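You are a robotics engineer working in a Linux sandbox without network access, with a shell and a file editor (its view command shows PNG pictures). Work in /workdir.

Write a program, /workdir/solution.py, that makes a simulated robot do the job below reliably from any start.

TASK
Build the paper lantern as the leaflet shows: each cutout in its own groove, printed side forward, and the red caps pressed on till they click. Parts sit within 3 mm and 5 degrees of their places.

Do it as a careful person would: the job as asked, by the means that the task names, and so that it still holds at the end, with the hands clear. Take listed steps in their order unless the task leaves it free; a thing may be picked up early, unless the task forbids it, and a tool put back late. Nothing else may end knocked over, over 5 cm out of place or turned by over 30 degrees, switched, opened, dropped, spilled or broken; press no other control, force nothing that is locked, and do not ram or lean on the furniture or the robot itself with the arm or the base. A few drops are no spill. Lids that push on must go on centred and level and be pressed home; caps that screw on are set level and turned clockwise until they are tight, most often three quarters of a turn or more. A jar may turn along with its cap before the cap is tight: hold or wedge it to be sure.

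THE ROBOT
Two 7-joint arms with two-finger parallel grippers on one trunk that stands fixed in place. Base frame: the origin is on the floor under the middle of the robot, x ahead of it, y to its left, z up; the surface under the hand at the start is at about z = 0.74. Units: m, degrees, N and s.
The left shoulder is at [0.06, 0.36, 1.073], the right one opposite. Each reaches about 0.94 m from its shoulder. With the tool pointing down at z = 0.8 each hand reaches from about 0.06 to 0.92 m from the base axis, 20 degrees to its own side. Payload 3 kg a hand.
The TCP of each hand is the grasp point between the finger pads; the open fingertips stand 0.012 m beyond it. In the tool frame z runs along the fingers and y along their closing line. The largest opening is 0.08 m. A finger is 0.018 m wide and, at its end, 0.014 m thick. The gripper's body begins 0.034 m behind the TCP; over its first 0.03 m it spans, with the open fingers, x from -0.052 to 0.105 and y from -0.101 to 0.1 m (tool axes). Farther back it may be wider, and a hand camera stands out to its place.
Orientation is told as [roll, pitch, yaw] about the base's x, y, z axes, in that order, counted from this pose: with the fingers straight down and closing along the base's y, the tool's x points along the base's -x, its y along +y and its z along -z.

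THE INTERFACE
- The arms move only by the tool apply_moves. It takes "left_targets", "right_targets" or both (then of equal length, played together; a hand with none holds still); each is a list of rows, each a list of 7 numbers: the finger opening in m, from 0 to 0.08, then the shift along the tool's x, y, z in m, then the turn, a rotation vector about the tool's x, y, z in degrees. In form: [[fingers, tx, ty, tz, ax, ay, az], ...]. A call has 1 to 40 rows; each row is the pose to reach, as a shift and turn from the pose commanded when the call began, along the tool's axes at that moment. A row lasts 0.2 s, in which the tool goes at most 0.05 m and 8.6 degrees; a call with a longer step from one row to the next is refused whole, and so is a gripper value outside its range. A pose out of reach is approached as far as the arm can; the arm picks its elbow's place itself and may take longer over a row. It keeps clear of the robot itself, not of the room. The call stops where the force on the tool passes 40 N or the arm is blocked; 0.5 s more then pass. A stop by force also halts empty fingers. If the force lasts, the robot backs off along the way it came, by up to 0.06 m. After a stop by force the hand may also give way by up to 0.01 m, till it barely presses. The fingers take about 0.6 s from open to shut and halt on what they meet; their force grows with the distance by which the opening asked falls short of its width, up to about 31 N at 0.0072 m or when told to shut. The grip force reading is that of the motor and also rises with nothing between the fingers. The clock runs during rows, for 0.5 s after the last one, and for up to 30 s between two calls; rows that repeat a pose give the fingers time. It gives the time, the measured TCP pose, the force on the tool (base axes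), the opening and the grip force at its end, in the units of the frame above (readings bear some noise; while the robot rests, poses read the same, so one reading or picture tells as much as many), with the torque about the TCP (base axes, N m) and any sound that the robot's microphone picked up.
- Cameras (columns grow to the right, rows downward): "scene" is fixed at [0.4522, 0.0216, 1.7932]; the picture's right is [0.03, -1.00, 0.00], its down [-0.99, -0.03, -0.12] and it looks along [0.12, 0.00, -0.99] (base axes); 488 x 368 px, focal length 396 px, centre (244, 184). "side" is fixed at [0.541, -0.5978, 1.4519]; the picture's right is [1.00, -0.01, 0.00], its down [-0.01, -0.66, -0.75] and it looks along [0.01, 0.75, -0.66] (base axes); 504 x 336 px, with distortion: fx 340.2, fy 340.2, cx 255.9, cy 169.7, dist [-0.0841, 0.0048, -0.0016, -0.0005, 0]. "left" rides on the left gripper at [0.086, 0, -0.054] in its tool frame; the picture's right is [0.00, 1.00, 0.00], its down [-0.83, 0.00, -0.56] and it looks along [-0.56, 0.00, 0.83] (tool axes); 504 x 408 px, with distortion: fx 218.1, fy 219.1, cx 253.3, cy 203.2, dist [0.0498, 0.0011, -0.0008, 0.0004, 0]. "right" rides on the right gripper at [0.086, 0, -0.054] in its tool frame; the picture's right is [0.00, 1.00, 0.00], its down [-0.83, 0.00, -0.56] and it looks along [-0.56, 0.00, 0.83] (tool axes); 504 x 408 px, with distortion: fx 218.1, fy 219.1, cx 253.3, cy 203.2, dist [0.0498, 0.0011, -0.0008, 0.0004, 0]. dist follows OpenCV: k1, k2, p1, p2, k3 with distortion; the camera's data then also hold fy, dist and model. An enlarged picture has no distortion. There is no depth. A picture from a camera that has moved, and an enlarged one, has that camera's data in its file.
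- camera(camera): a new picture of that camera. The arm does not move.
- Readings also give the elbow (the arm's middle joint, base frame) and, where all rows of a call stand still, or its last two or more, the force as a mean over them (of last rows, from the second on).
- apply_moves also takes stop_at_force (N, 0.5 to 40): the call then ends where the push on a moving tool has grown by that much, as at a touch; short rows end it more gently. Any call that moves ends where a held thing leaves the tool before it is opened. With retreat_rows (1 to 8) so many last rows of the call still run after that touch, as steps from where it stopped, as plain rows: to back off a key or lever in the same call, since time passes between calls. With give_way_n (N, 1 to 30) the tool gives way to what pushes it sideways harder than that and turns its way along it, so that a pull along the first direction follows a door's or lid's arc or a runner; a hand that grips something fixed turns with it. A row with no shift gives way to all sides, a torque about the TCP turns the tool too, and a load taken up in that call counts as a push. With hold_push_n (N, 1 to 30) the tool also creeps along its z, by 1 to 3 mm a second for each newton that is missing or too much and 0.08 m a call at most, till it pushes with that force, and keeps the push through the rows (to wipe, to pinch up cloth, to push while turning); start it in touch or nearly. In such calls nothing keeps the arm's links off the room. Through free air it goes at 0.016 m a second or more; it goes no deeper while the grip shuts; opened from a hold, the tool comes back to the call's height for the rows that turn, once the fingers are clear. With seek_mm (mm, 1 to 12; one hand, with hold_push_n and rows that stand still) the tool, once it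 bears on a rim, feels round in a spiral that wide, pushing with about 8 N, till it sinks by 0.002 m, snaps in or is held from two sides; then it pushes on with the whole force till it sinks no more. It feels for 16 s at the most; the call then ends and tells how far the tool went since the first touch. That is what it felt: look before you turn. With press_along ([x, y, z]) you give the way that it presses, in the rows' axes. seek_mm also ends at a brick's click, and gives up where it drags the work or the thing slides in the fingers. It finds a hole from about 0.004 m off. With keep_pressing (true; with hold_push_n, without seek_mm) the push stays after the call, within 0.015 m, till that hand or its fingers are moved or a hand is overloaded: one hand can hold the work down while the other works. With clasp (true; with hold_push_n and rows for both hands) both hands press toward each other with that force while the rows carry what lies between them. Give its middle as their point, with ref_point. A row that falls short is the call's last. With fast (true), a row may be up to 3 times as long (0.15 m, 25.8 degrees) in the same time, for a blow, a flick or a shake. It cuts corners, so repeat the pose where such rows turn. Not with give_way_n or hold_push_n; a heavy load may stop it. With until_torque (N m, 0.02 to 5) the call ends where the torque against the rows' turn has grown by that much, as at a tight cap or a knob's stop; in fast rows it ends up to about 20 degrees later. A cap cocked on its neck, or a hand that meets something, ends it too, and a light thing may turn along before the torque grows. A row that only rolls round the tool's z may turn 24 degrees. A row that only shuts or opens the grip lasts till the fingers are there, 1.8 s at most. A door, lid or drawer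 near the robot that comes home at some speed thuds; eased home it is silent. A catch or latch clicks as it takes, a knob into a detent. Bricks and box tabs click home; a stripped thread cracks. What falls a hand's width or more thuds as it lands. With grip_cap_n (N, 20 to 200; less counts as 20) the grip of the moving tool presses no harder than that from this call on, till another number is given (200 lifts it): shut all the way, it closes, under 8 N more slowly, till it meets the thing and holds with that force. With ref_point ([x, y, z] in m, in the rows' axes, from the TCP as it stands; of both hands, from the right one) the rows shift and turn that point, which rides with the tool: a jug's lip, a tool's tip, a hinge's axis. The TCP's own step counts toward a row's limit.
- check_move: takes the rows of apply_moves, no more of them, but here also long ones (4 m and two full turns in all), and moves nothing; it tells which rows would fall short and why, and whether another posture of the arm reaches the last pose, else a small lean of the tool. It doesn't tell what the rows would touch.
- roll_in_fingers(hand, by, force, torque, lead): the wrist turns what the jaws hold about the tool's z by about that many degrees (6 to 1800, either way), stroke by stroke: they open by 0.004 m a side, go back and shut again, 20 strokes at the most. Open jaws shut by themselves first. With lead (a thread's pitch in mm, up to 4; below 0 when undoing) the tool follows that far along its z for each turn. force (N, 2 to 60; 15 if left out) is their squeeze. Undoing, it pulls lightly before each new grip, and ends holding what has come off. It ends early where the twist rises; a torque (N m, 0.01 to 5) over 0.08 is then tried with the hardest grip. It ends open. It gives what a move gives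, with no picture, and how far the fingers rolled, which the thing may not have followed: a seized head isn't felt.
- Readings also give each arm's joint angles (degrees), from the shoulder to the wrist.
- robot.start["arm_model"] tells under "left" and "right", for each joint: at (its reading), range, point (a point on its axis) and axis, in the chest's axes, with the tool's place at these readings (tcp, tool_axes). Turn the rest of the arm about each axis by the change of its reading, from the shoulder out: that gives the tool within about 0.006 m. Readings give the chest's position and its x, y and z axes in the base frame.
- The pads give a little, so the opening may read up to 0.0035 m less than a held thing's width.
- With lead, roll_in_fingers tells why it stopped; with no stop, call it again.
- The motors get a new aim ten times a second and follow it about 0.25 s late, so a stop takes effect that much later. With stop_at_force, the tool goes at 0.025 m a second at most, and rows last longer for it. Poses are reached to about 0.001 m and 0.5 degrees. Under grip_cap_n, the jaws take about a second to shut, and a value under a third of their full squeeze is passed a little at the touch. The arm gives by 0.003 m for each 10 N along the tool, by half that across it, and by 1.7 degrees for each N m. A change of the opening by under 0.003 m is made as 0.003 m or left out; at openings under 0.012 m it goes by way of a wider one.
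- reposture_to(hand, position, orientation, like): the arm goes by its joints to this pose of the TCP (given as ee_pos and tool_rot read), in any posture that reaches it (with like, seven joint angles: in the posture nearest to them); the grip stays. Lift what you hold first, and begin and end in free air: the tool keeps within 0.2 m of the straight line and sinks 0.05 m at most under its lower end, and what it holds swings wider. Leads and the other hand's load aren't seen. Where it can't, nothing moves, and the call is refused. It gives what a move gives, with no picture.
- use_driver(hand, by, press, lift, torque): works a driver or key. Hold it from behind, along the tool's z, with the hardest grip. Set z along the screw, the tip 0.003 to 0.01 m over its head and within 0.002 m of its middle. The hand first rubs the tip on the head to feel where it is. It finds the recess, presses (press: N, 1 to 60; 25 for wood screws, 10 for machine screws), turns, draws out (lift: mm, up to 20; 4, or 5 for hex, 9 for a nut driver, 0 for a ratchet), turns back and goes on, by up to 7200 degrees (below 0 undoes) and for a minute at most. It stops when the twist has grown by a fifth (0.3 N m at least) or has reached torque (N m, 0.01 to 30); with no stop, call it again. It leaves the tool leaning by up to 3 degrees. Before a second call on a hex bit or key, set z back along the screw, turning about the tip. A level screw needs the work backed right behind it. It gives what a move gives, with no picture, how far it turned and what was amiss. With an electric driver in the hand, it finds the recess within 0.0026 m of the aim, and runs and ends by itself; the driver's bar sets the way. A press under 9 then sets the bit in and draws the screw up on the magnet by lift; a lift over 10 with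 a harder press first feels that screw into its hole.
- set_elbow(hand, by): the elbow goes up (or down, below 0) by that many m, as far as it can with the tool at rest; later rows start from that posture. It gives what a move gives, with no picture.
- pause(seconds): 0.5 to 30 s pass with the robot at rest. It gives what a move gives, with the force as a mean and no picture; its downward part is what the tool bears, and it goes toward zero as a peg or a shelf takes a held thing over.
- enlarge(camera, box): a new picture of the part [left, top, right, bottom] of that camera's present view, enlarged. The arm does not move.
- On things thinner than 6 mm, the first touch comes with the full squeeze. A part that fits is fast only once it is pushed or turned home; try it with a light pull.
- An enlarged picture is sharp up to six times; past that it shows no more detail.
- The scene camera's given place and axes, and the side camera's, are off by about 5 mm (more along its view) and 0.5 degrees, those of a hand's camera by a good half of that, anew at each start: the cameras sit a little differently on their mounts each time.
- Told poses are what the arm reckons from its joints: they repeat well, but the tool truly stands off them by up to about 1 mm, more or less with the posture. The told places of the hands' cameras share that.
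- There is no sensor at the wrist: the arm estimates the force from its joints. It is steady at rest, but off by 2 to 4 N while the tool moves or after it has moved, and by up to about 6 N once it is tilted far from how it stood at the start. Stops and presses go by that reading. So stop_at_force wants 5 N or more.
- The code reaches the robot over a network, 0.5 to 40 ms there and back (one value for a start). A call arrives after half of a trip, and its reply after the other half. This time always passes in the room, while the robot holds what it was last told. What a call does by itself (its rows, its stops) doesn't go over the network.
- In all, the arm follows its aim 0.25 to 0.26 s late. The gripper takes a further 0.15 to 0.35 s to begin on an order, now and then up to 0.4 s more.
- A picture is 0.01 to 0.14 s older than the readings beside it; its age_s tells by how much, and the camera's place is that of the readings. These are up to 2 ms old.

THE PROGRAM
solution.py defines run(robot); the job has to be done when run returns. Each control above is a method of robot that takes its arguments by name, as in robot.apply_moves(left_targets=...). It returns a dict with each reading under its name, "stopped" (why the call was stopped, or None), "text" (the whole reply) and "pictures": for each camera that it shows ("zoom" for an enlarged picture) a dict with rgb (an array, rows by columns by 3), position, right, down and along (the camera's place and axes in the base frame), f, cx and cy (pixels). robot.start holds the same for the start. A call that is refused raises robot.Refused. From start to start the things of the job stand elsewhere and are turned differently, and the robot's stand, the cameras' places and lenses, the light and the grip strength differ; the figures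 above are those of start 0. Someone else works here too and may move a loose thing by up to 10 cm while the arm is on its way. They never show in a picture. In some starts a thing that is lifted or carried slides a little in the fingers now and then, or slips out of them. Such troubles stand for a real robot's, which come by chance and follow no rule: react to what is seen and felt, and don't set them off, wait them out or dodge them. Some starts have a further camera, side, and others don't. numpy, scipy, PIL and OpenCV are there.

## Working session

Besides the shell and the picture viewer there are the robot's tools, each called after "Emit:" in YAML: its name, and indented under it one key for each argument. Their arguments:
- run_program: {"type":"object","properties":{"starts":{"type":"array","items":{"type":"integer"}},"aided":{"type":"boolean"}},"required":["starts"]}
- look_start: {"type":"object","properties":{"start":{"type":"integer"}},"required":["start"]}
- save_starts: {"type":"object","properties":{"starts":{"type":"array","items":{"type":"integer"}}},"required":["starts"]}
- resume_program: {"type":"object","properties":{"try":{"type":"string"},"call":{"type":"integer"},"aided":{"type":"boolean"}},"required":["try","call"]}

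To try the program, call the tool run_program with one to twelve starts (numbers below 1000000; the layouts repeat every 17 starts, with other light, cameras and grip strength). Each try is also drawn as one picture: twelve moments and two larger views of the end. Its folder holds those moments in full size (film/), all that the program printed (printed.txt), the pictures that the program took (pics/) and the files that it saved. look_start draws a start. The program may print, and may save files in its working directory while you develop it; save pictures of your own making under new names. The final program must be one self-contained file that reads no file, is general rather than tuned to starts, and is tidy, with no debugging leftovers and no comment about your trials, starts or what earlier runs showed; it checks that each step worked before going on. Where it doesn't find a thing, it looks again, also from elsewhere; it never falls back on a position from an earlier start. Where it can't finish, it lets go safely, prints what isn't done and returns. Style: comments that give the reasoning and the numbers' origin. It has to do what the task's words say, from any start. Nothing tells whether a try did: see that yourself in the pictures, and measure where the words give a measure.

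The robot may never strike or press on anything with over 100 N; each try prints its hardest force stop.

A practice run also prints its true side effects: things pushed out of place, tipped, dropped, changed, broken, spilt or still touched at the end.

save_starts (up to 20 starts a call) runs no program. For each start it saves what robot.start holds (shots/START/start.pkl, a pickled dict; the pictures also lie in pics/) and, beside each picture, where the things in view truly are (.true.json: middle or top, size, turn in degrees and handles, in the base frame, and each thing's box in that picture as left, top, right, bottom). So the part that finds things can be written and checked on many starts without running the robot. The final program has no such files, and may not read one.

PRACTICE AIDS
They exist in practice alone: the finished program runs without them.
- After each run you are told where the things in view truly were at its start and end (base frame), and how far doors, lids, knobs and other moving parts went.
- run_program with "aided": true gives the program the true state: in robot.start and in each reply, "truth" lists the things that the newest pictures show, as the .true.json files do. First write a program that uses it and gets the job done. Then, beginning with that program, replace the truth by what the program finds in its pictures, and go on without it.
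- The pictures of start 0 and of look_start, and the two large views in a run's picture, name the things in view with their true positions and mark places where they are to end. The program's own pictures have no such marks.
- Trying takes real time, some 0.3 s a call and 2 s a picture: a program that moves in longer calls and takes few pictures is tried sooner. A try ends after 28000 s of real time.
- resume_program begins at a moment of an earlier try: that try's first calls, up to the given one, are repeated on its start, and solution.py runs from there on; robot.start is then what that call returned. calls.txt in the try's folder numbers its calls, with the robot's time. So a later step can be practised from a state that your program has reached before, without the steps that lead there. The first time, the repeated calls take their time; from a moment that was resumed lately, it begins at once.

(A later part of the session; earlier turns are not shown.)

```bash
cd /workdir && cat src/00_head.py src/10_geometry.py src/20_parts.py
```

```text
"""Build the paper lantern in the leaflet's order: two tealights into their rings, seven cutouts into their
grooves from the back to the front, the roof onto its pins, and two red caps pressed on till they click.

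The hands' cameras do all the seeing. Every thing has a model made of convex solids, whose edges are fitted
to the pictures; a part that was dropped or moved is first found again by its colour. The grooves leave
about half a millimetre of play, less than the cameras' error, so the cameras are calibrated on the frame,
and a held part is measured in the same pictures as the place where it goes.

Each part is looked at before it is taken, in the fingers, and in its place. A step that fails raises
Trouble, and Builder.install goes on from what is then seen and felt.
"""

import collections
import contextlib
import dataclasses
import functools
import itertools

import cv2
import numpy as np
from scipy import fft, ndimage
from scipy.optimize import linear_sum_assignment
from scipy.spatial.transform import Rotation
# ----------------------------------------------------------------------------------------------
# Poses: 4 x 4 matrices, metres and degrees
# ----------------------------------------------------------------------------------------------

MM = 0.001
UP = np.array([0.0, 0.0, 1.0])
FINGERS_DOWN = np.diag([-1.0, 1.0, -1.0])    # the tool's axes at roll = pitch = yaw = 0


def pose(position=(0, 0, 0), rotation=None):
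    T = np.eye(4)
    T[:3, 3] = position
    if rotation is not None:
        T[:3, :3] = rotation
    return T


def turn(rotvec):
    """Rotation matrix of a rotation vector in degrees."""
    return cv2.Rodrigues(np.radians(np.asarray(rotvec, float)))[0]


def turns_about(rotations, pivots):
    """Poses that make these rotations about these points."""
    poses = np.tile(np.eye(4), (len(rotations), 1, 1))
    poses[:, :3, :3], poses[:, :3, 3] = rotations.as_matrix(), pivots - rotations.apply(pivots)
    return poses


def rotvec(R):
    return Rotation.from_matrix(R[:3, :3]).as_rotvec(degrees=True)


def inverse(T):
    return pose(-T[:3, :3].T @ T[:3, 3], T[:3, :3].T)


def apply(T, points):
    return np.asarray(points) @ T[:3, :3].T + T[:3, 3]


def shifted(T, shift):
    """T moved along the base's axes."""
    return pose(T[:3, 3] + shift, T[:3, :3])


def backed(T, distance):
    """The tool's pose drawn back along its fingers."""
    return T @ pose((0, 0, -distance))


def upright(x, y, z, yaw=0.0):
    return pose((x, y, z), turn((0, 0, yaw)))


def heading(T):
    """Direction of a pose's x axis, seen from above."""
    return np.degrees(np.arctan2(T[1, 0], T[0, 0]))


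def angle_between(a, b):
    return np.degrees(np.arctan2(np.linalg.norm(np.cross(a, b)), np.dot(a, b)))


def gap(A, B):
    """Distance and angle between two poses."""
    return np.linalg.norm(A[:3, 3] - B[:3, 3]), np.linalg.norm(rotvec(A[:3, :3].T @ B[:3, :3]))


def unit(v):
    v = np.asarray(v, float)
    return v / np.maximum(np.linalg.norm(v, axis=-1, keepdims=True), 1e-12)


def wrap(angle):
    return (angle + 180.0) % 360.0 - 180.0


def evenly(points, spacing):
    """One of the points from each cube of this size."""
    return points[np.unique(np.round(points / spacing), axis=0, return_index=True)[1]]


def swing(a, b):
    """The smallest rotation that takes direction a to direction b."""
    return turn(unit(np.cross(a, b)) * angle_between(a, b))


# ----------------------------------------------------------------------------------------------
# Shapes: unions of convex solids. They give the edges to look for, what hides what, and clearance
# ----------------------------------------------------------------------------------------------

class Solid:
    """A convex solid, lofted through loops of equally many corners (mm)."""

    def __init__(self, loops, drawn=True):
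        V = np.asarray(loops, float) * MM
        rings, n = V.shape[:2]
        self.loops, self.corners, self.drawn = V, V.reshape(-1, 3), drawn
        middle = self.corners.mean(0)
        nxt = np.roll(V, -1, axis=1)
        sides = np.cross(nxt[1:] - V[:-1], V[1:] - nxt[:-1]).reshape(-1, 3)
        ends = [np.cross(loop, np.roll(loop, -1, axis=0)).sum(0) for loop in (V[0], V[-1])]
        self.normals = unit(np.vstack([sides] + ends))
        on_face = np.vstack([V[:-1].reshape(-1, 3), V[0, 0], V[-1, 0]])
        self.normals *= np.sign(np.sum(self.normals * (on_face - middle), 1))[:, None]
        self.offsets = np.sum(self.normals * on_face, 1)
        self.middle, self.radius = middle, np.linalg.norm(self.corners - middle, axis=1).max()
        # Each edge: its two corners and the two faces that meet in it.
        bottom, top = (rings - 1) * n, (rings - 1) * n + 1
        edges = []
        for r in range(rings):
            for i in range(n):
                edges.append((r * n + i, r * n + (i + 1) % n,
                              (r - 1) * n + i if r else bottom, r * n + i if r < rings - 1 else top))
                if r < rings - 1:
                    edges.append((r * n + i, (r + 1) * n + i, r * n + (i - 1) % n, r * n + i))
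        self.edges = np.array(edges)

    def outside(self, points):
        """How far outside each point lies (a lower bound; negative inside)."""
        return (points @ self.normals.T - self.offsets).max(-1)

    def skin(self, spacing):
        """Points all over the surface, at most so far apart."""
        V = self.loops
        hubs = [np.tile(loop.mean(0), (len(loop), 1)) for loop in (V[0], V[-1])]
        points = []
        for low, high in zip([hubs[0], *V], [*V, hubs[1]]):
            for t in np.linspace(0, 1, int(np.linalg.norm(high - low, axis=1).max() / spacing) + 2):
                loop = low + t * (high - low)
                for a, b in zip(loop, np.roll(loop, -1, axis=0)):
                    points.append(np.linspace(a, b, int(np.linalg.norm(b - a) / spacing) + 1, endpoint=False))
        return np.vstack(points)

    def entry(self, eye, points, grow):
        """After which part of the way from the eye to each point the solid, grown by so much, begins; 1 if never."""
        rays = points - eye
        t = np.clip((rays @ (self.middle - eye)) / np.sum(rays * rays, 1), 0, 1)
        near = np.linalg.norm(eye + t[:, None] * rays - self.middle, axis=1) < self.radius + 2 * abs(grow)
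        room = self.offsets + grow - self.normals @ eye
        speed = rays[near] @ self.normals.T
        speed[np.abs(speed) < 1e-12] = 1e-12
        t = room / speed
        enter = np.where(speed < 0, t, 0).max(1)
        leave = np.where(speed > 0, t, 1).min(1)
        way = np.ones(len(points))
        way[near] = np.where(enter < leave, enter, 1)
        return way


def rectangle(x0, x1, y0, y1, z):
    return [(x0, y0, z), (x1, y0, z), (x1, y1, z), (x0, y1, z)]


def box(x0, x1, y0, y1, z0, z1, drawn=True):
    return Solid([rectangle(x0, x1, y0, y1, z0), rectangle(x0, x1, y0, y1, z1)], drawn)


def lathe(profile, x=0.0, y=0.0, sides=32, drawn=True):
    """A solid of revolution about an upright axis; the profile lists (radius, height)."""
    a = np.arange(sides) * 2 * np.pi / sides
    return Solid([np.c_[x + r * np.cos(a), y + r * np.sin(a), np.full(sides, z)] for r, z in profile], drawn)


def circle(x, y, z, radius):
    """A level circle as a list of chords."""
    a = np.arange(33) * 2 * np.pi / 32
    points = np.c_[x + radius * np.cos(a), y + radius * np.sin(a), np.full(33, z)]
    return list(zip(points[:-1], points[1:]))


class Shape:
    """Solids, plus further lines (pairs of points, mm) such as the rims of holes. One that
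    isn't `creased` has rounded edges, and only its silhouette shows sharply."""

    def __init__(self, solids=(), lines=(), creased=True):
        self.solids, self.lines, self.creased = list(solids), np.reshape(lines, (-1, 2, 3)), creased
        parts = [(s.corners[s.edges[:, 0]], s.corners[s.edges[:, 1]],
                  s.normals[s.edges[:, 2]], s.normals[s.edges[:, 3]]) for s in solids if s.drawn]
        ends = self.lines * MM
        # Two opposite faces make a line a silhouette from wherever it is seen.
        parts.append((ends[:, 0], ends[:, 1], np.tile(UP, (len(ends), 1)), np.tile(-UP, (len(ends), 1))))
        self.a, self.b, self.n1, self.n2 = (np.vstack(p) for p in zip(*parts))
        self.sharp = creased & (np.sum(self.n1 * self.n2, 1) < np.cos(np.radians(40)))
        corners = np.vstack([s.corners for s in solids] + [self.a, self.b])
        self.bounds = np.array(list(itertools.product(*zip(corners.min(0), corners.max(0)))))

    def skin(self):
        return np.vstack([s.skin(4 * MM) for s in self.solids])

    def outside(self, points):
        return np.min([s.outside(points) for s in self.solids], 0)

    def entry(self, eye, points, grow):
        return functools.reduce(np.minimum, (s.entry(eye, points, grow) for s in self.solids), np.ones(len(points)))

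    def hides(self, eye, points, grow):
        return self.entry(eye, points, grow) < 1

    def outline(self, eye, spacing):
        """Points on the creases and silhouettes that show from the eye: (points, edge numbers)."""
        front1 = np.sum(self.n1 * (eye - self.a), 1) > 0
        front2 = np.sum(self.n2 * (eye - self.a), 1) > 0
        shown = np.flatnonzero((front1 != front2) | (front1 & self.sharp))
        a, b = self.a[shown], self.b[shown]
        seen_length = np.linalg.norm(np.cross(unit(a - eye), unit(b - eye)), axis=1)
        counts = np.clip(np.round(seen_length / spacing), 1, 80).astype(int)
        edge = np.repeat(shown, counts)
        along = np.concatenate([(np.arange(c) + 0.5) / c for c in counts])
        points = self.a[edge] + along[:, None] * (self.b[edge] - self.a[edge])
        # An edge that touches a neighbouring solid is a seam or a shadowed corner, no clean edge.
        touching = sum((s.outside(points) < 0.05 * MM for s in self.solids), np.zeros(len(points))) > 1
        keep = ~touching & ~self.hides(eye, points, -0.1 * MM)
        return points[keep], edge[keep]


def joined(pieces):
    """One shape made of several, each given as (shape, pose)."""
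    return Shape([Solid(apply(T, s.loops) / MM, s.drawn) for shape, T in pieces for s in shape.solids],
                 np.vstack([apply(T, shape.lines * MM) / MM for shape, T in pieces]), pieces[0][0].creased)
# ----------------------------------------------------------------------------------------------
# The kit and the hand. All sizes (mm) were measured in enlarged pictures taken from several sides
# ----------------------------------------------------------------------------------------------

TABLE = 0.74           # m, as the robot's description gives it
MAT_HEIGHT = 8.0

# The frame's axes: origin under the middle between the pins, x along the cards, y to the back.
FLOOR, RING_TOP, WALL_TOP, PIN_TOP = 14.0, 20.0, 118.9, 134.0
PIN_X, RING_X, RING_Y, GROOVE_PITCH = 83.0, 42.0, 88.0, 15.0
# A card's axes: origin in the middle of its lower edge, x along it, y to its unprinted back.
CARD_HEIGHT, CARD_HALF = 104.0, 75.0
STAND_FLOOR, STAND_TOP, SLOT_PITCH = 6.0, 31.7, 40.0
ROOF_PLATE = 7.0

# The leaflet's steps 3 to 9, which fill the grooves from the back to the front.
CARD_ORDER = ("diffuser", "star", "mountain", "forest", "village", "fir", "gate")

# The cutouts' windows as (x, z), seen from the printed side. The diffuser has none.
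WINDOWS = {
    "star": [(-66, 90), (-66, 14), (66, 14), (66, 90), (46, 90), (50, 81), (48, 74), (40, 74), (38, 81), (42, 90),
             (-6, 90), (-6, 81), (1, 79), (-2, 68), (-14, 68), (-17, 79), (-10, 81), (-10, 90)],
    "mountain": [(-66, 90), (-66, 51), (-32, 72), (-3, 51), (24, 68), (66, 48), (66, 90)],
    "forest": [(-66, 90), (-66, 42), (-19, 38), (-12, 64), (-5, 37), (18, 38), (25, 63), (32, 39), (48, 42),
               (56, 72), (64, 43), (66, 43), (66, 90)],
    "village": [(-66, 90), (-66, 23), (-3, 27), (-3, 43), (8, 55), (19, 43), (19, 28), (34, 29), (34, 53), (42, 61),
                (50, 53), (50, 29), (66, 29), (66, 90)],
    "fir": [(-66, 90), (-66, 24), (-61, 24), (-46, 75), (-31, 21), (-22, 49), (-13, 18), (37, 15), (66, 19), (66, 90)],
    "gate": [(-37, 90), (-56, 82), (-66, 66), (-66, 13), (27, 13), (27, 22), (66, 22), (66, 66), (56, 82), (37, 90)],
}


def in_window(name, x, z):
    """How far (mm) a point of a card's plane lies inside its window; below 0 if it doesn't."""
    if name not in WINDOWS:
        return -np.inf
    return cv2.pointPolygonTest(np.array(WINDOWS[name], np.float32), (float(x), float(z)), True)


def rib(x0, x1, y0, y1, z0, z1, bevels, depth):
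    """A post whose top is bevelled toward -y and +y, to lead a card in."""
    return Solid([rectangle(x0, x1, y0, y1, z0), rectangle(x0, x1, y0, y1, z1 - depth),
                  rectangle(x0, x1, y0 + bevels[0], y1 - bevels[1], z1)])


def frame_shape(ribs):
    solids, lines = [box(-92.7, 92.7, -56.9, 114.6, 0, FLOOR - 0.4)], []    # less its bevels
    for s in (-1, 1):
        solids.append(box(s * 75.9, s * 89.7, -54.9, 54.9, FLOOR - 0.4, WALL_TOP))
        solids.append(lathe([(3, WALL_TOP), (3, 131.3), (1.8, PIN_TOP)], s * PIN_X, sides=16))
        lines += circle(s * RING_X, RING_Y, RING_TOP, 19.4) + circle(s * RING_X, RING_Y, RING_TOP, 22.55)
        for k in range(ribs):    # eight ribs leave seven grooves, 3.2 wide and 7.1 at the mouth
            y = (k - 3.5) * GROOVE_PITCH
            solids.append(rib(s * 70, s * 75.9, max(y - 5.9, -54.9), min(y + 5.9, 54.9), FLOOR - 0.4, WALL_TOP,
                              (1.95 * (k > 0), 1.95 * (k < 7)), 3.2))
    solids += [lathe([(22.5, FLOOR), (22.5, RING_TOP - 0.2)], s * RING_X, RING_Y, 12, False) for s in (-1, 1)]
    return Shape(solids, lines)


def roof_shape():
    solids = [box(s * 72.1, s * 93, -56.9, 56.9, 0, ROOF_PLATE) for s in (-1, 1)]
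    solids += [box(-72.1, 72.1, s * 49.1, s * 56.9, 0, ROOF_PLATE) for s in (-1, 1)]
    solids += [box(-14.9, 14.9, -49.1, 49.1, 0, ROOF_PLATE), lathe([(13, ROOF_PLATE), (13, 28.3), (12.6, 30)])]
    return Shape(solids, circle(-PIN_X, 0, ROOF_PLATE, 3.8) + circle(PIN_X, 0, ROOF_PLATE, 3.8))


def slot_places(count):
    """Where a stand holds its cards, in its own axes (which are a card's)."""
    return [pose((0, (k - (count - 1) / 2) * SLOT_PITCH * MM, STAND_FLOOR * MM)) for k in range(count)]


def stand_shape(count):
    """A plate with two rows of posts. The slots are 3.1 wide, and 5.8 at the mouth."""
    end = count * SLOT_PITCH / 2 - 4
    cuts = [-end] + [T[1, 3] / MM + d for T in slot_places(count) for d in (-1.55, 1.55)] + [end]
    posts = [rib(s * 47.9, s * 59.8, a, b, STAND_FLOOR, STAND_TOP, (1.35 * (a > -end), 1.35 * (b < end)), 2.7)
             for s in (-1, 1) for a, b in zip(cuts[::2], cuts[1::2])]
    return Shape([box(-59.8, 59.8, -end, end, 0, STAND_FLOOR)] + posts)


FRAME = frame_shape(8)
ROOF = roof_shape()
ROOFED_FRAME = joined([(frame_shape(0), np.eye(4)), (ROOF, pose((0, 0, WALL_TOP * MM)))])    # the ribs lie in shadow
STANDS = {count: stand_shape(count) for count in (3, 4)}
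CARD = Shape([box(-CARD_HALF, CARD_HALF, -1.03, 1.03, 0, CARD_HEIGHT)])
TEALIGHT = Shape([lathe([(17.4, 0), (18.46, 1.1), (18.46, 19.7), (17.6, 20.5)]),
                  lathe([(2.6, 20.5), (4.4, 26.4), (3.15, 33.4), (0.7, 39.1)], sides=16)], creased=False)
CAP = Shape([lathe([(9, 0), (9, 14.1), (8, 16.3), (6.8, 18.3), (4.7, 19.5), (2, 20)], sides=24)])
MAT = Shape([box(-390, 390, -160, 160, 0, MAT_HEIGHT)])

FINGERTIP = 12.0    # beyond the TCP


@functools.lru_cache(maxsize=None)
def gripper_shape(half):
    """Fingers (opened by `half` each) and palm: what the hand's own camera sees of it."""
    solids = [Solid([rectangle(-21, 21, -96, 96, -34), rectangle(-25, 25, -105, 105, -45),
                     rectangle(-27, 27, -105, 105, -126)], False)]
    for s in (-1, 1):
        def across(x, y0, y1, z):
            return rectangle(-x, x, s * (half + y0), s * (half + y1), z)
        solids += [Solid([across(9, 0, 14, FINGERTIP), across(9, 0, 14, -5.3)], False),
                   Solid([across(9, 7.5, 15.3, -5.3), across(10.5, 17.5, 26.5, -24)], False),
                   Solid([across(10.5, 10.5, 26.5, -23), across(10.5, 10.5, 26.5, -34)], False)]
    return Shape(solids)


def slab(profile, half):
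    """A solid with this profile of (x, z), so far to either side along y."""
    return Solid([[(x, y, z) for x, z in profile] for y in (-half, half)])


# The rest of the hand: the box at its back, the camera with its stalk, and the wrist's last links with their handle.
HAND_REST = Shape([box(-54, -28, -17, 17, -83, -43), slab([(73, -65), (97, -47), (113, -68), (90, -87)], 15),
                   slab([(20, -86), (78, -64), (82, -78), (24, -100)], 6),
                   lathe([(50, -280), (50, -90)], sides=12), box(-27, 27, -95, 95, -160, -126)])


def finger_back(side):
    """The edges of the back of the finger on this side (1 or -1 along y), when it holds a card."""
    marks = [((-5, 15, FINGERTIP), (5, 15, FINGERTIP)), ((-7, 15, -5.3), (7, 15, -5.3))]
    for s in (-1, 1):
        marks += [((s * 9, 15, -4), (s * 9, 15, 8)), ((s * 9.1, 17, -6.5), (s * 10.1, 24, -18))]
    return Shape(lines=np.array(marks) * (1, side, 1))


def finger_marks(half):
    """Clean edges of the pads and fingers, which show where the camera truly sits on the hand."""
    marks = [((8.9, 9.09, -3), (8.9, 9.09, 8)), ((8.9, 13.99, -3), (8.9, 13.99, 8)),
             ((7.5, 3, 10.82), (7.5, 11, 10.82)), ((-8.9, 2.5, -5.23), (-8.9, 6, -5.23)),
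             ((-7, 7.81, -5.36), (7, 7.81, -5.36)), ((8.9, 2.5, -5.36), (8.9, 6, -5.36)),
             ((9, 16.14, -7), (10, 22.45, -18))]
    return Shape(lines=np.vstack([(np.array(marks) + (0, half, 0)) * (1, s, 1) for s in (-1, 1)]))
```

```bash
cd /workdir && cat src/30_vision.py src/35_search.py
```

```text
# ----------------------------------------------------------------------------------------------
# Pictures, and fitting shapes to their edges
# ----------------------------------------------------------------------------------------------

# Where a hand's camera is told to sit (tool axes); its x is the picture's right, its z the view.
MOUNT = pose((0.086, 0.0, -0.05405), turn((0, -34.22, 0)) @ turn((0, 0, 90)))


class Body:
    """A shape with a pose: in the base frame, or in the tool frame of the hand that holds it.

    `slack` says how far a fit may move it from `prior`: three shifts (mm) and three turns
    (degrees) along its own axes."""

    def __init__(self, shape, T, slack=None, hand=None, name=""):
        self.shape, self.T, self.hand, self.name = shape, T, hand, name
        self.prior, self.slack = T, slack
        self.support = self.seen = 0.0
        self.colour = None

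    @property
    def middle(self):
        return apply(self.T, self.shape.bounds.mean(0))

    def loosen(self, slack, T=None):
        self.T = self.prior = self.T if T is None else T
        self.slack = slack
        return self

    def nudge(self, step):
        self.T = self.T @ pose(step[:3], turn(np.degrees(step[3:])))


class View:
    """An undistorted picture with its camera. For a hand's camera, `mount` is a Body in the tool frame."""

    def __init__(self, picture, mount=None, blockers=()):
        self.rgb = np.asarray(picture["rgb"])[..., :3]
        self.smooth = cv2.GaussianBlur(self.rgb.astype(np.float32), (0, 0), 0.7)
        self.f, self.centre = float(picture["f"]), np.array([picture["cx"], picture["cy"]], float)
        self.size = np.array(self.rgb.shape[1::-1])
        axes = np.column_stack([picture[k] for k in ("right", "down", "along")])
        told = pose(picture["position"], Rotation.from_matrix(axes).as_matrix())
        self.mount, self.blockers, self.tensors = mount, list(blockers), {}
        # The told pose of the tool is a Body too, so that a fit can allow for its small errors.
        self.carrier = Body(None, told @ inverse(MOUNT) if mount else told)

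    @property
    def camera(self):
        return self.carrier.T @ self.mount.T if self.mount else self.carrier.T

    def place(self, body):
        """A body's pose in the base frame when the picture was taken."""
        return self.carrier.T @ body.T if body.hand else body.T

    def project(self, points):
        """Pixels and depths of points in the base frame."""
        local = apply(inverse(self.camera), points)
        depth = np.maximum(local[..., 2], 1e-3)
        return local[..., :2] / depth[..., None] * self.f + self.centre, depth

    def lines_of_sight(self):
        """For every other row and column, the point (base frame) that lies 2 m deep behind the pixel."""
        flat = (np.stack(np.meshgrid(*(np.arange(0, n, 2) for n in self.size)), -1) - self.centre) / self.f
        return apply(self.camera, 2 * np.dstack([flat, np.ones(flat.shape[:2])]))

    def edge_tensor(self, blur_px):
        """Direction and (saturated) strength of the colour edges, spread over so many pixels."""
        if blur_px not in self.tensors:
            gx, gy = (cv2.Sobel(self.smooth, cv2.CV_32F, *d) / 8 for d in ((1, 0), (0, 1)))
            tensor = np.dstack([(gx * gx).sum(2), (gx * gy).sum(2), (gy * gy).sum(2)])
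            tensor /= tensor[..., :1] + tensor[..., 2:] + 10.0 ** 2
            self.tensors[blur_px] = cv2.GaussianBlur(tensor, (0, 0), blur_px)
        return self.tensors[blur_px]

    def inside(self, pixels, margin=3):
        return np.all((pixels > margin) & (pixels < self.size - 1 - margin), -1)

    def visible(self, points, others=(), grow=1.0 * MM, own=None):
        """Which points (of the body `own`) lie in the picture, behind neither the hand nor other bodies."""
        shown = self.inside(self.project(points)[0])
        for body in dict.fromkeys(b for b in [*self.blockers, *others] if b is not own):
            into = inverse(self.place(body))
            shown[shown] = ~body.shape.hides(apply(into, self.camera[:3, 3]), apply(into, points[shown]), grow)
        return shown


def sample(image, pixels):
    """Bilinear look-up at an array of (column, row)."""
    flat = pixels.reshape(-1, 2).astype(np.float32)
    count = len(flat)
    flat = np.resize(flat, (count // 1024 + 1, 1024, 2))
    values = cv2.remap(image, flat, None, cv2.INTER_LINEAR, borderMode=cv2.BORDER_REPLICATE)
    return values.reshape((-1,) + image.shape[2:])[:count].reshape(pixels.shape[:-1] + image.shape[2:])


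class Outline:
    """The points on a body's edges that a view should show, and where it does show edges near them."""

    def __init__(self, view, body, others, spacing_px=7.0, grow=1.0 * MM):
        self.view, self.body = view, body
        T, shape = view.place(body), body.shape
        points, edge = shape.outline(apply(inverse(T), view.camera[:3, 3]), spacing_px / view.f)
        shown = view.visible(apply(T, points), others, grow, body)
        self.points, self.edge = points[shown], edge[shown]
        self.tangents = unit(shape.b[self.edge] - shape.a[self.edge])

    def in_picture(self):
        T = self.view.place(self.body)
        pixels, depth = self.view.project(apply(T, self.points))
        ahead = self.view.project(apply(T, self.points + 1e-4 * self.tangents))[0]
        along = unit(ahead - pixels)
        return pixels, depth, along, along[:, ::-1] * (1, -1)

    def measure(self, reach):
        """Look across each point, up to `reach` (m; 2.5 px at least), for a step in colour."""
        pixels, depth, along, self.normals = self.in_picture()
        span = np.clip(reach * self.view.f / depth, 2.5, 40)
        steps = np.arange(-np.ceil(span.max()) - 2, np.ceil(span.max()) + 2.1, 0.5)
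        grid = pixels[:, None] + steps[:, None] * self.normals[:, None]
        profile = sum(sample(self.view.smooth, grid + k * along[:, None]) for k in (-2, -1, 0, 1, 2)) / 5
        slope = np.linalg.norm(profile[:, 2:] - profile[:, :-2], axis=2)    # levels per pixel
        left, mid, right, steps = slope[:, :-2], slope[:, 1:-1], slope[:, 2:], steps[2:-2]
        peak = (mid >= left) & (mid > right) & (np.abs(steps) <= span[:, None])
        merit = peak * np.sqrt(np.minimum(mid, 40)) * np.exp(-0.7 * (steps / span[:, None]) ** 2)
        i, j = np.arange(len(pixels)), merit.argmax(1)
        bend = np.minimum(left[i, j] - 2 * mid[i, j] + right[i, j], -1e-6)
        offset = steps[j] + 0.25 * np.clip((left[i, j] - right[i, j]) / bend, -1, 1)
        self.found = pixels + offset[:, None] * self.normals
        # Grain alone gives slopes of up to about 2 levels a pixel; from 8 on an edge is beyond doubt.
        self.quality = np.clip((mid[i, j] - 2) / 6, 0, 1) * peak[i, j]
        # Points on one edge share their errors, so a long edge counts as no more than four.
        self.share = np.minimum(1, 4 / np.bincount(self.edge)[self.edge])

    def residuals(self):
        """Distances (m) from the edges found, their noise, the points, and d(distance)/d(point)."""
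        view = self.view
        points = apply(view.place(self.body), self.points)
        pixels, depth = view.project(points)
        slant = np.sum(self.normals * (pixels - view.centre), 1) / view.f
        gradient = np.c_[self.normals, -slant] @ view.camera[:3, :3].T
        scale = depth / view.f
        noise = np.hypot(0.4 * scale, 0.12 * MM)    # 0.4 px in the picture, 0.12 mm in the shapes
        return np.sum(self.normals * (pixels - self.found), 1) * scale, noise, points, gradient


def solve(outlines, free, reach):
    """One robust Gauss-Newton step on the poses of the free bodies."""
    column = {id(b): slice(6 * i, 6 * i + 6) for i, b in enumerate(free)}
    H, g = np.zeros((6 * len(free),) * 2), np.zeros(6 * len(free))
    for body in free:
        slack = np.r_[np.array(body.slack[:3]) * MM, np.radians(body.slack[3:])]
        off = inverse(body.prior) @ body.T
        H[column[id(body)], column[id(body)]] += np.diag(slack ** -2)
        g[column[id(body)]] += np.r_[off[:3, 3], np.radians(rotvec(off))] / slack ** 2
    for o in outlines:
        r, noise, points, gradient = o.residuals()
        movers = [(o.body, o.view.place(o.body), 1), (o.view.mount, o.view.camera, -1)]
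        if not o.body.hand:
            movers.append((o.view.carrier, o.view.carrier.T, -1))
        J = np.zeros((len(r), len(g)))
        for body, T, sign in movers:
            if id(body) in column:
                J[:, column[id(body)]] = sign * np.c_[gradient @ T[:3, :3],
                                                      np.cross(points - T[:3, 3], gradient) @ T[:3, :3]]
        weight = o.quality * o.share / noise ** 2 / (1 + (r / np.maximum(2 * noise, reach / 2)) ** 2) ** 2
        H += J.T @ (J * weight[:, None])
        g += J.T @ (weight * r)
    step = -np.linalg.solve(H, g)
    for body in free:
        body.nudge(step[column[id(body)]])


def fit(views, bodies, others=(), reaches=(4, 2, 1, 0.5), also_free=()):
    """Move the bodies onto the edges in the views, looking ever less far (mm).

    Each body's `support` is then the part of its visible outline that lies on an edge."""
    free = [b for b in [*bodies, *also_free] if b.slack is not None]
    outlines = []
    for reach in np.array(reaches) * MM:
        outlines = [Outline(v, b, [*bodies, *others], grow=min(reach, 1.5 * MM)) for v in views for b in bodies]
        outlines = [o for o in outlines if len(o.points)]
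        for o in outlines:
            o.measure(reach)
        for _ in range(3):
            solve(outlines, free, reach)
    for body in bodies:
        hits = [np.zeros(0)]
        for o in outlines:
            if o.body is body:
                r, noise = o.residuals()[:2]
                hits.append((np.abs(r) < 2.5 * noise) & (o.quality > 0.15))
        hits = np.concatenate(hits)
        body.seen, body.support = len(hits), hits.sum() / max(len(hits), 1)
    return outlines


def edge_scores(view, body, moves, blur, others=()):
    """How well the body's outline lies on edges after each of many small moves (4 x 4, its own axes)."""
    outline = Outline(view, body, others, spacing_px=10.0)
    if len(outline.points) < 8:
        return np.zeros(len(moves))
    _, depth, _, normals = outline.in_picture()
    nx, ny = normals.T
    blur_px = max(1.0, round(2 * blur * MM * view.f / np.median(depth)) / 2)
    placed = view.place(body) @ moves
    pixels = view.project(outline.points @ placed[:, :3, :3].transpose(0, 2, 1) + placed[:, None, :3, 3])[0]
    xx, xy, yy = np.moveaxis(sample(view.edge_tensor(blur_px), pixels), -1, 0)
    across = xx * nx * nx + 2 * xy * nx * ny + yy * ny * ny
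    # An edge along the outline counts for it, one across it (clutter) against it.
    # Long edges count with the root of their length, so that short ones are heard too.
    weight = np.bincount(outline.edge)[outline.edge] ** -0.5
    return ((1.5 * across - 0.5 * (xx + yy)) * view.inside(pixels)) @ weight / weight.sum()


def grid_moves(x=(0,), y=(0,), z=(0,), about_x=(0,), about_y=(0,), about_z=(0,)):
    """All combinations of these shifts (mm) and turns (degrees), as poses."""
    grid = np.array(list(itertools.product(x, y, z, about_x, about_y, about_z)), float)
    moves = turns_about(Rotation.from_rotvec(grid[:, 3:], degrees=True), np.zeros(3))
    moves[:, :3, 3] += grid[:, :3] * MM
    return moves


def spread(limit, step):
    return np.arange(-round(limit / step), round(limit / step) + 1) * step


def snap(views, body, moves, blur, others=()):
    """Make the one of these moves after which the body fits the views best, give or take `blur` mm."""
    scores = sum(edge_scores(v, body, moves, blur, others) for v in views)
    body.T = body.T @ moves[scores.argmax()]
    return scores.max() / len(views)
class PlanView:
    """Pictures redrawn as from straight above, for finding a shape wherever and however it is turned."""

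    CELL, CORNER, CELLS = 2 * MM, np.array([0.25, -0.6]), (400, 640)    # what the two arms reach

    def __init__(self, views):
        self.views, self.spectra = views, {}
        self.places = self.CORNER + np.stack(np.indices(self.CELLS), -1) * self.CELL

    def redrawn(self, view, z):
        """The picture as if all of it lay at the level z, and which cells it covers."""
        points = np.dstack([self.places, np.full(self.CELLS, z)])
        pixels = view.project(points)[0]
        coarse = view.visible(points[2::4, 2::4].reshape(-1, 3), grow=3 * MM).reshape(np.array(self.CELLS) // 4)
        return sample(view.smooth, pixels), np.kron(ndimage.binary_erosion(coarse), np.ones((4, 4), bool))

    def spectrum(self, z):
        """Edges at the level z, as complex numbers of twice their direction: so both sides of a
        line agree, and edges that cross (the mat's grid, clutter) cancel."""
        key = round(z / MM)
        if key not in self.spectra:
            field, count = 0, 0.5
            for view in self.views:
                image, covered = self.redrawn(view, z)
                g = (cv2.Sobel(image, cv2.CV_32F, 0, 1) + 1j * cv2.Sobel(image, cv2.CV_32F, 1, 0)) / 8
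                field = field + covered * (g * g).sum(2) / ((np.abs(g) ** 2).sum(2) + 10.0 ** 2)
                count = count + covered
            self.spectra[key] = fft.fft2(ndimage.gaussian_filter(field / count, 1.3).astype(np.complex64))
        return self.spectra[key]

    def search(self, shape, z, yaws, count):
        """The upright poses at which the shape's level rims lie best on edges, best first."""
        rim = shape.sharp & (np.abs(shape.a[:, 2] - shape.b[:, 2]) < 1e-6) & (
            np.maximum(shape.n1[:, 2], shape.n2[:, 2]) > 0.9)
        a, b = shape.a[rim], shape.b[rim]
        counts = np.ceil(np.linalg.norm(b - a, axis=1) / self.CELL).astype(int)
        along = np.concatenate([(np.arange(c) + 0.5) / c for c in counts])
        steps = np.repeat(b - a, counts, axis=0)
        points = np.repeat(a, counts, axis=0) + along[:, None] * steps
        normals = -np.exp(2j * np.arctan2(steps[:, 1], steps[:, 0]))
        weights = np.linalg.norm(steps, axis=1) / np.repeat(counts, counts)
        levels = np.round(points[:, 2], 4)
        best, best_yaw = np.full(self.CELLS, -1.0), np.zeros(self.CELLS)
        for yaw in yaws:
            cells = np.round(apply(upright(0, 0, 0, yaw), points)[:, :2] / self.CELL).astype(int)
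            product = 0
            for level in np.unique(levels):
                here, template = levels == level, np.zeros(self.CELLS, np.complex64)
                np.add.at(template, tuple(cells[here].T), (weights * normals)[here] * np.exp(2j * np.radians(yaw)))
                product = product + self.spectrum(z + level) * np.conj(fft.fft2(template))
            score = fft.ifft2(product).real / weights.sum()
            best_yaw[score > best], best = yaw, np.maximum(best, score)
        peaks = np.argwhere(best == ndimage.maximum_filter(best, 9))
        peaks = sorted(map(tuple, peaks), key=lambda cell: -best[cell])[:count]
        return [upright(*self.places[cell], z, best_yaw[cell]) for cell in peaks]
```

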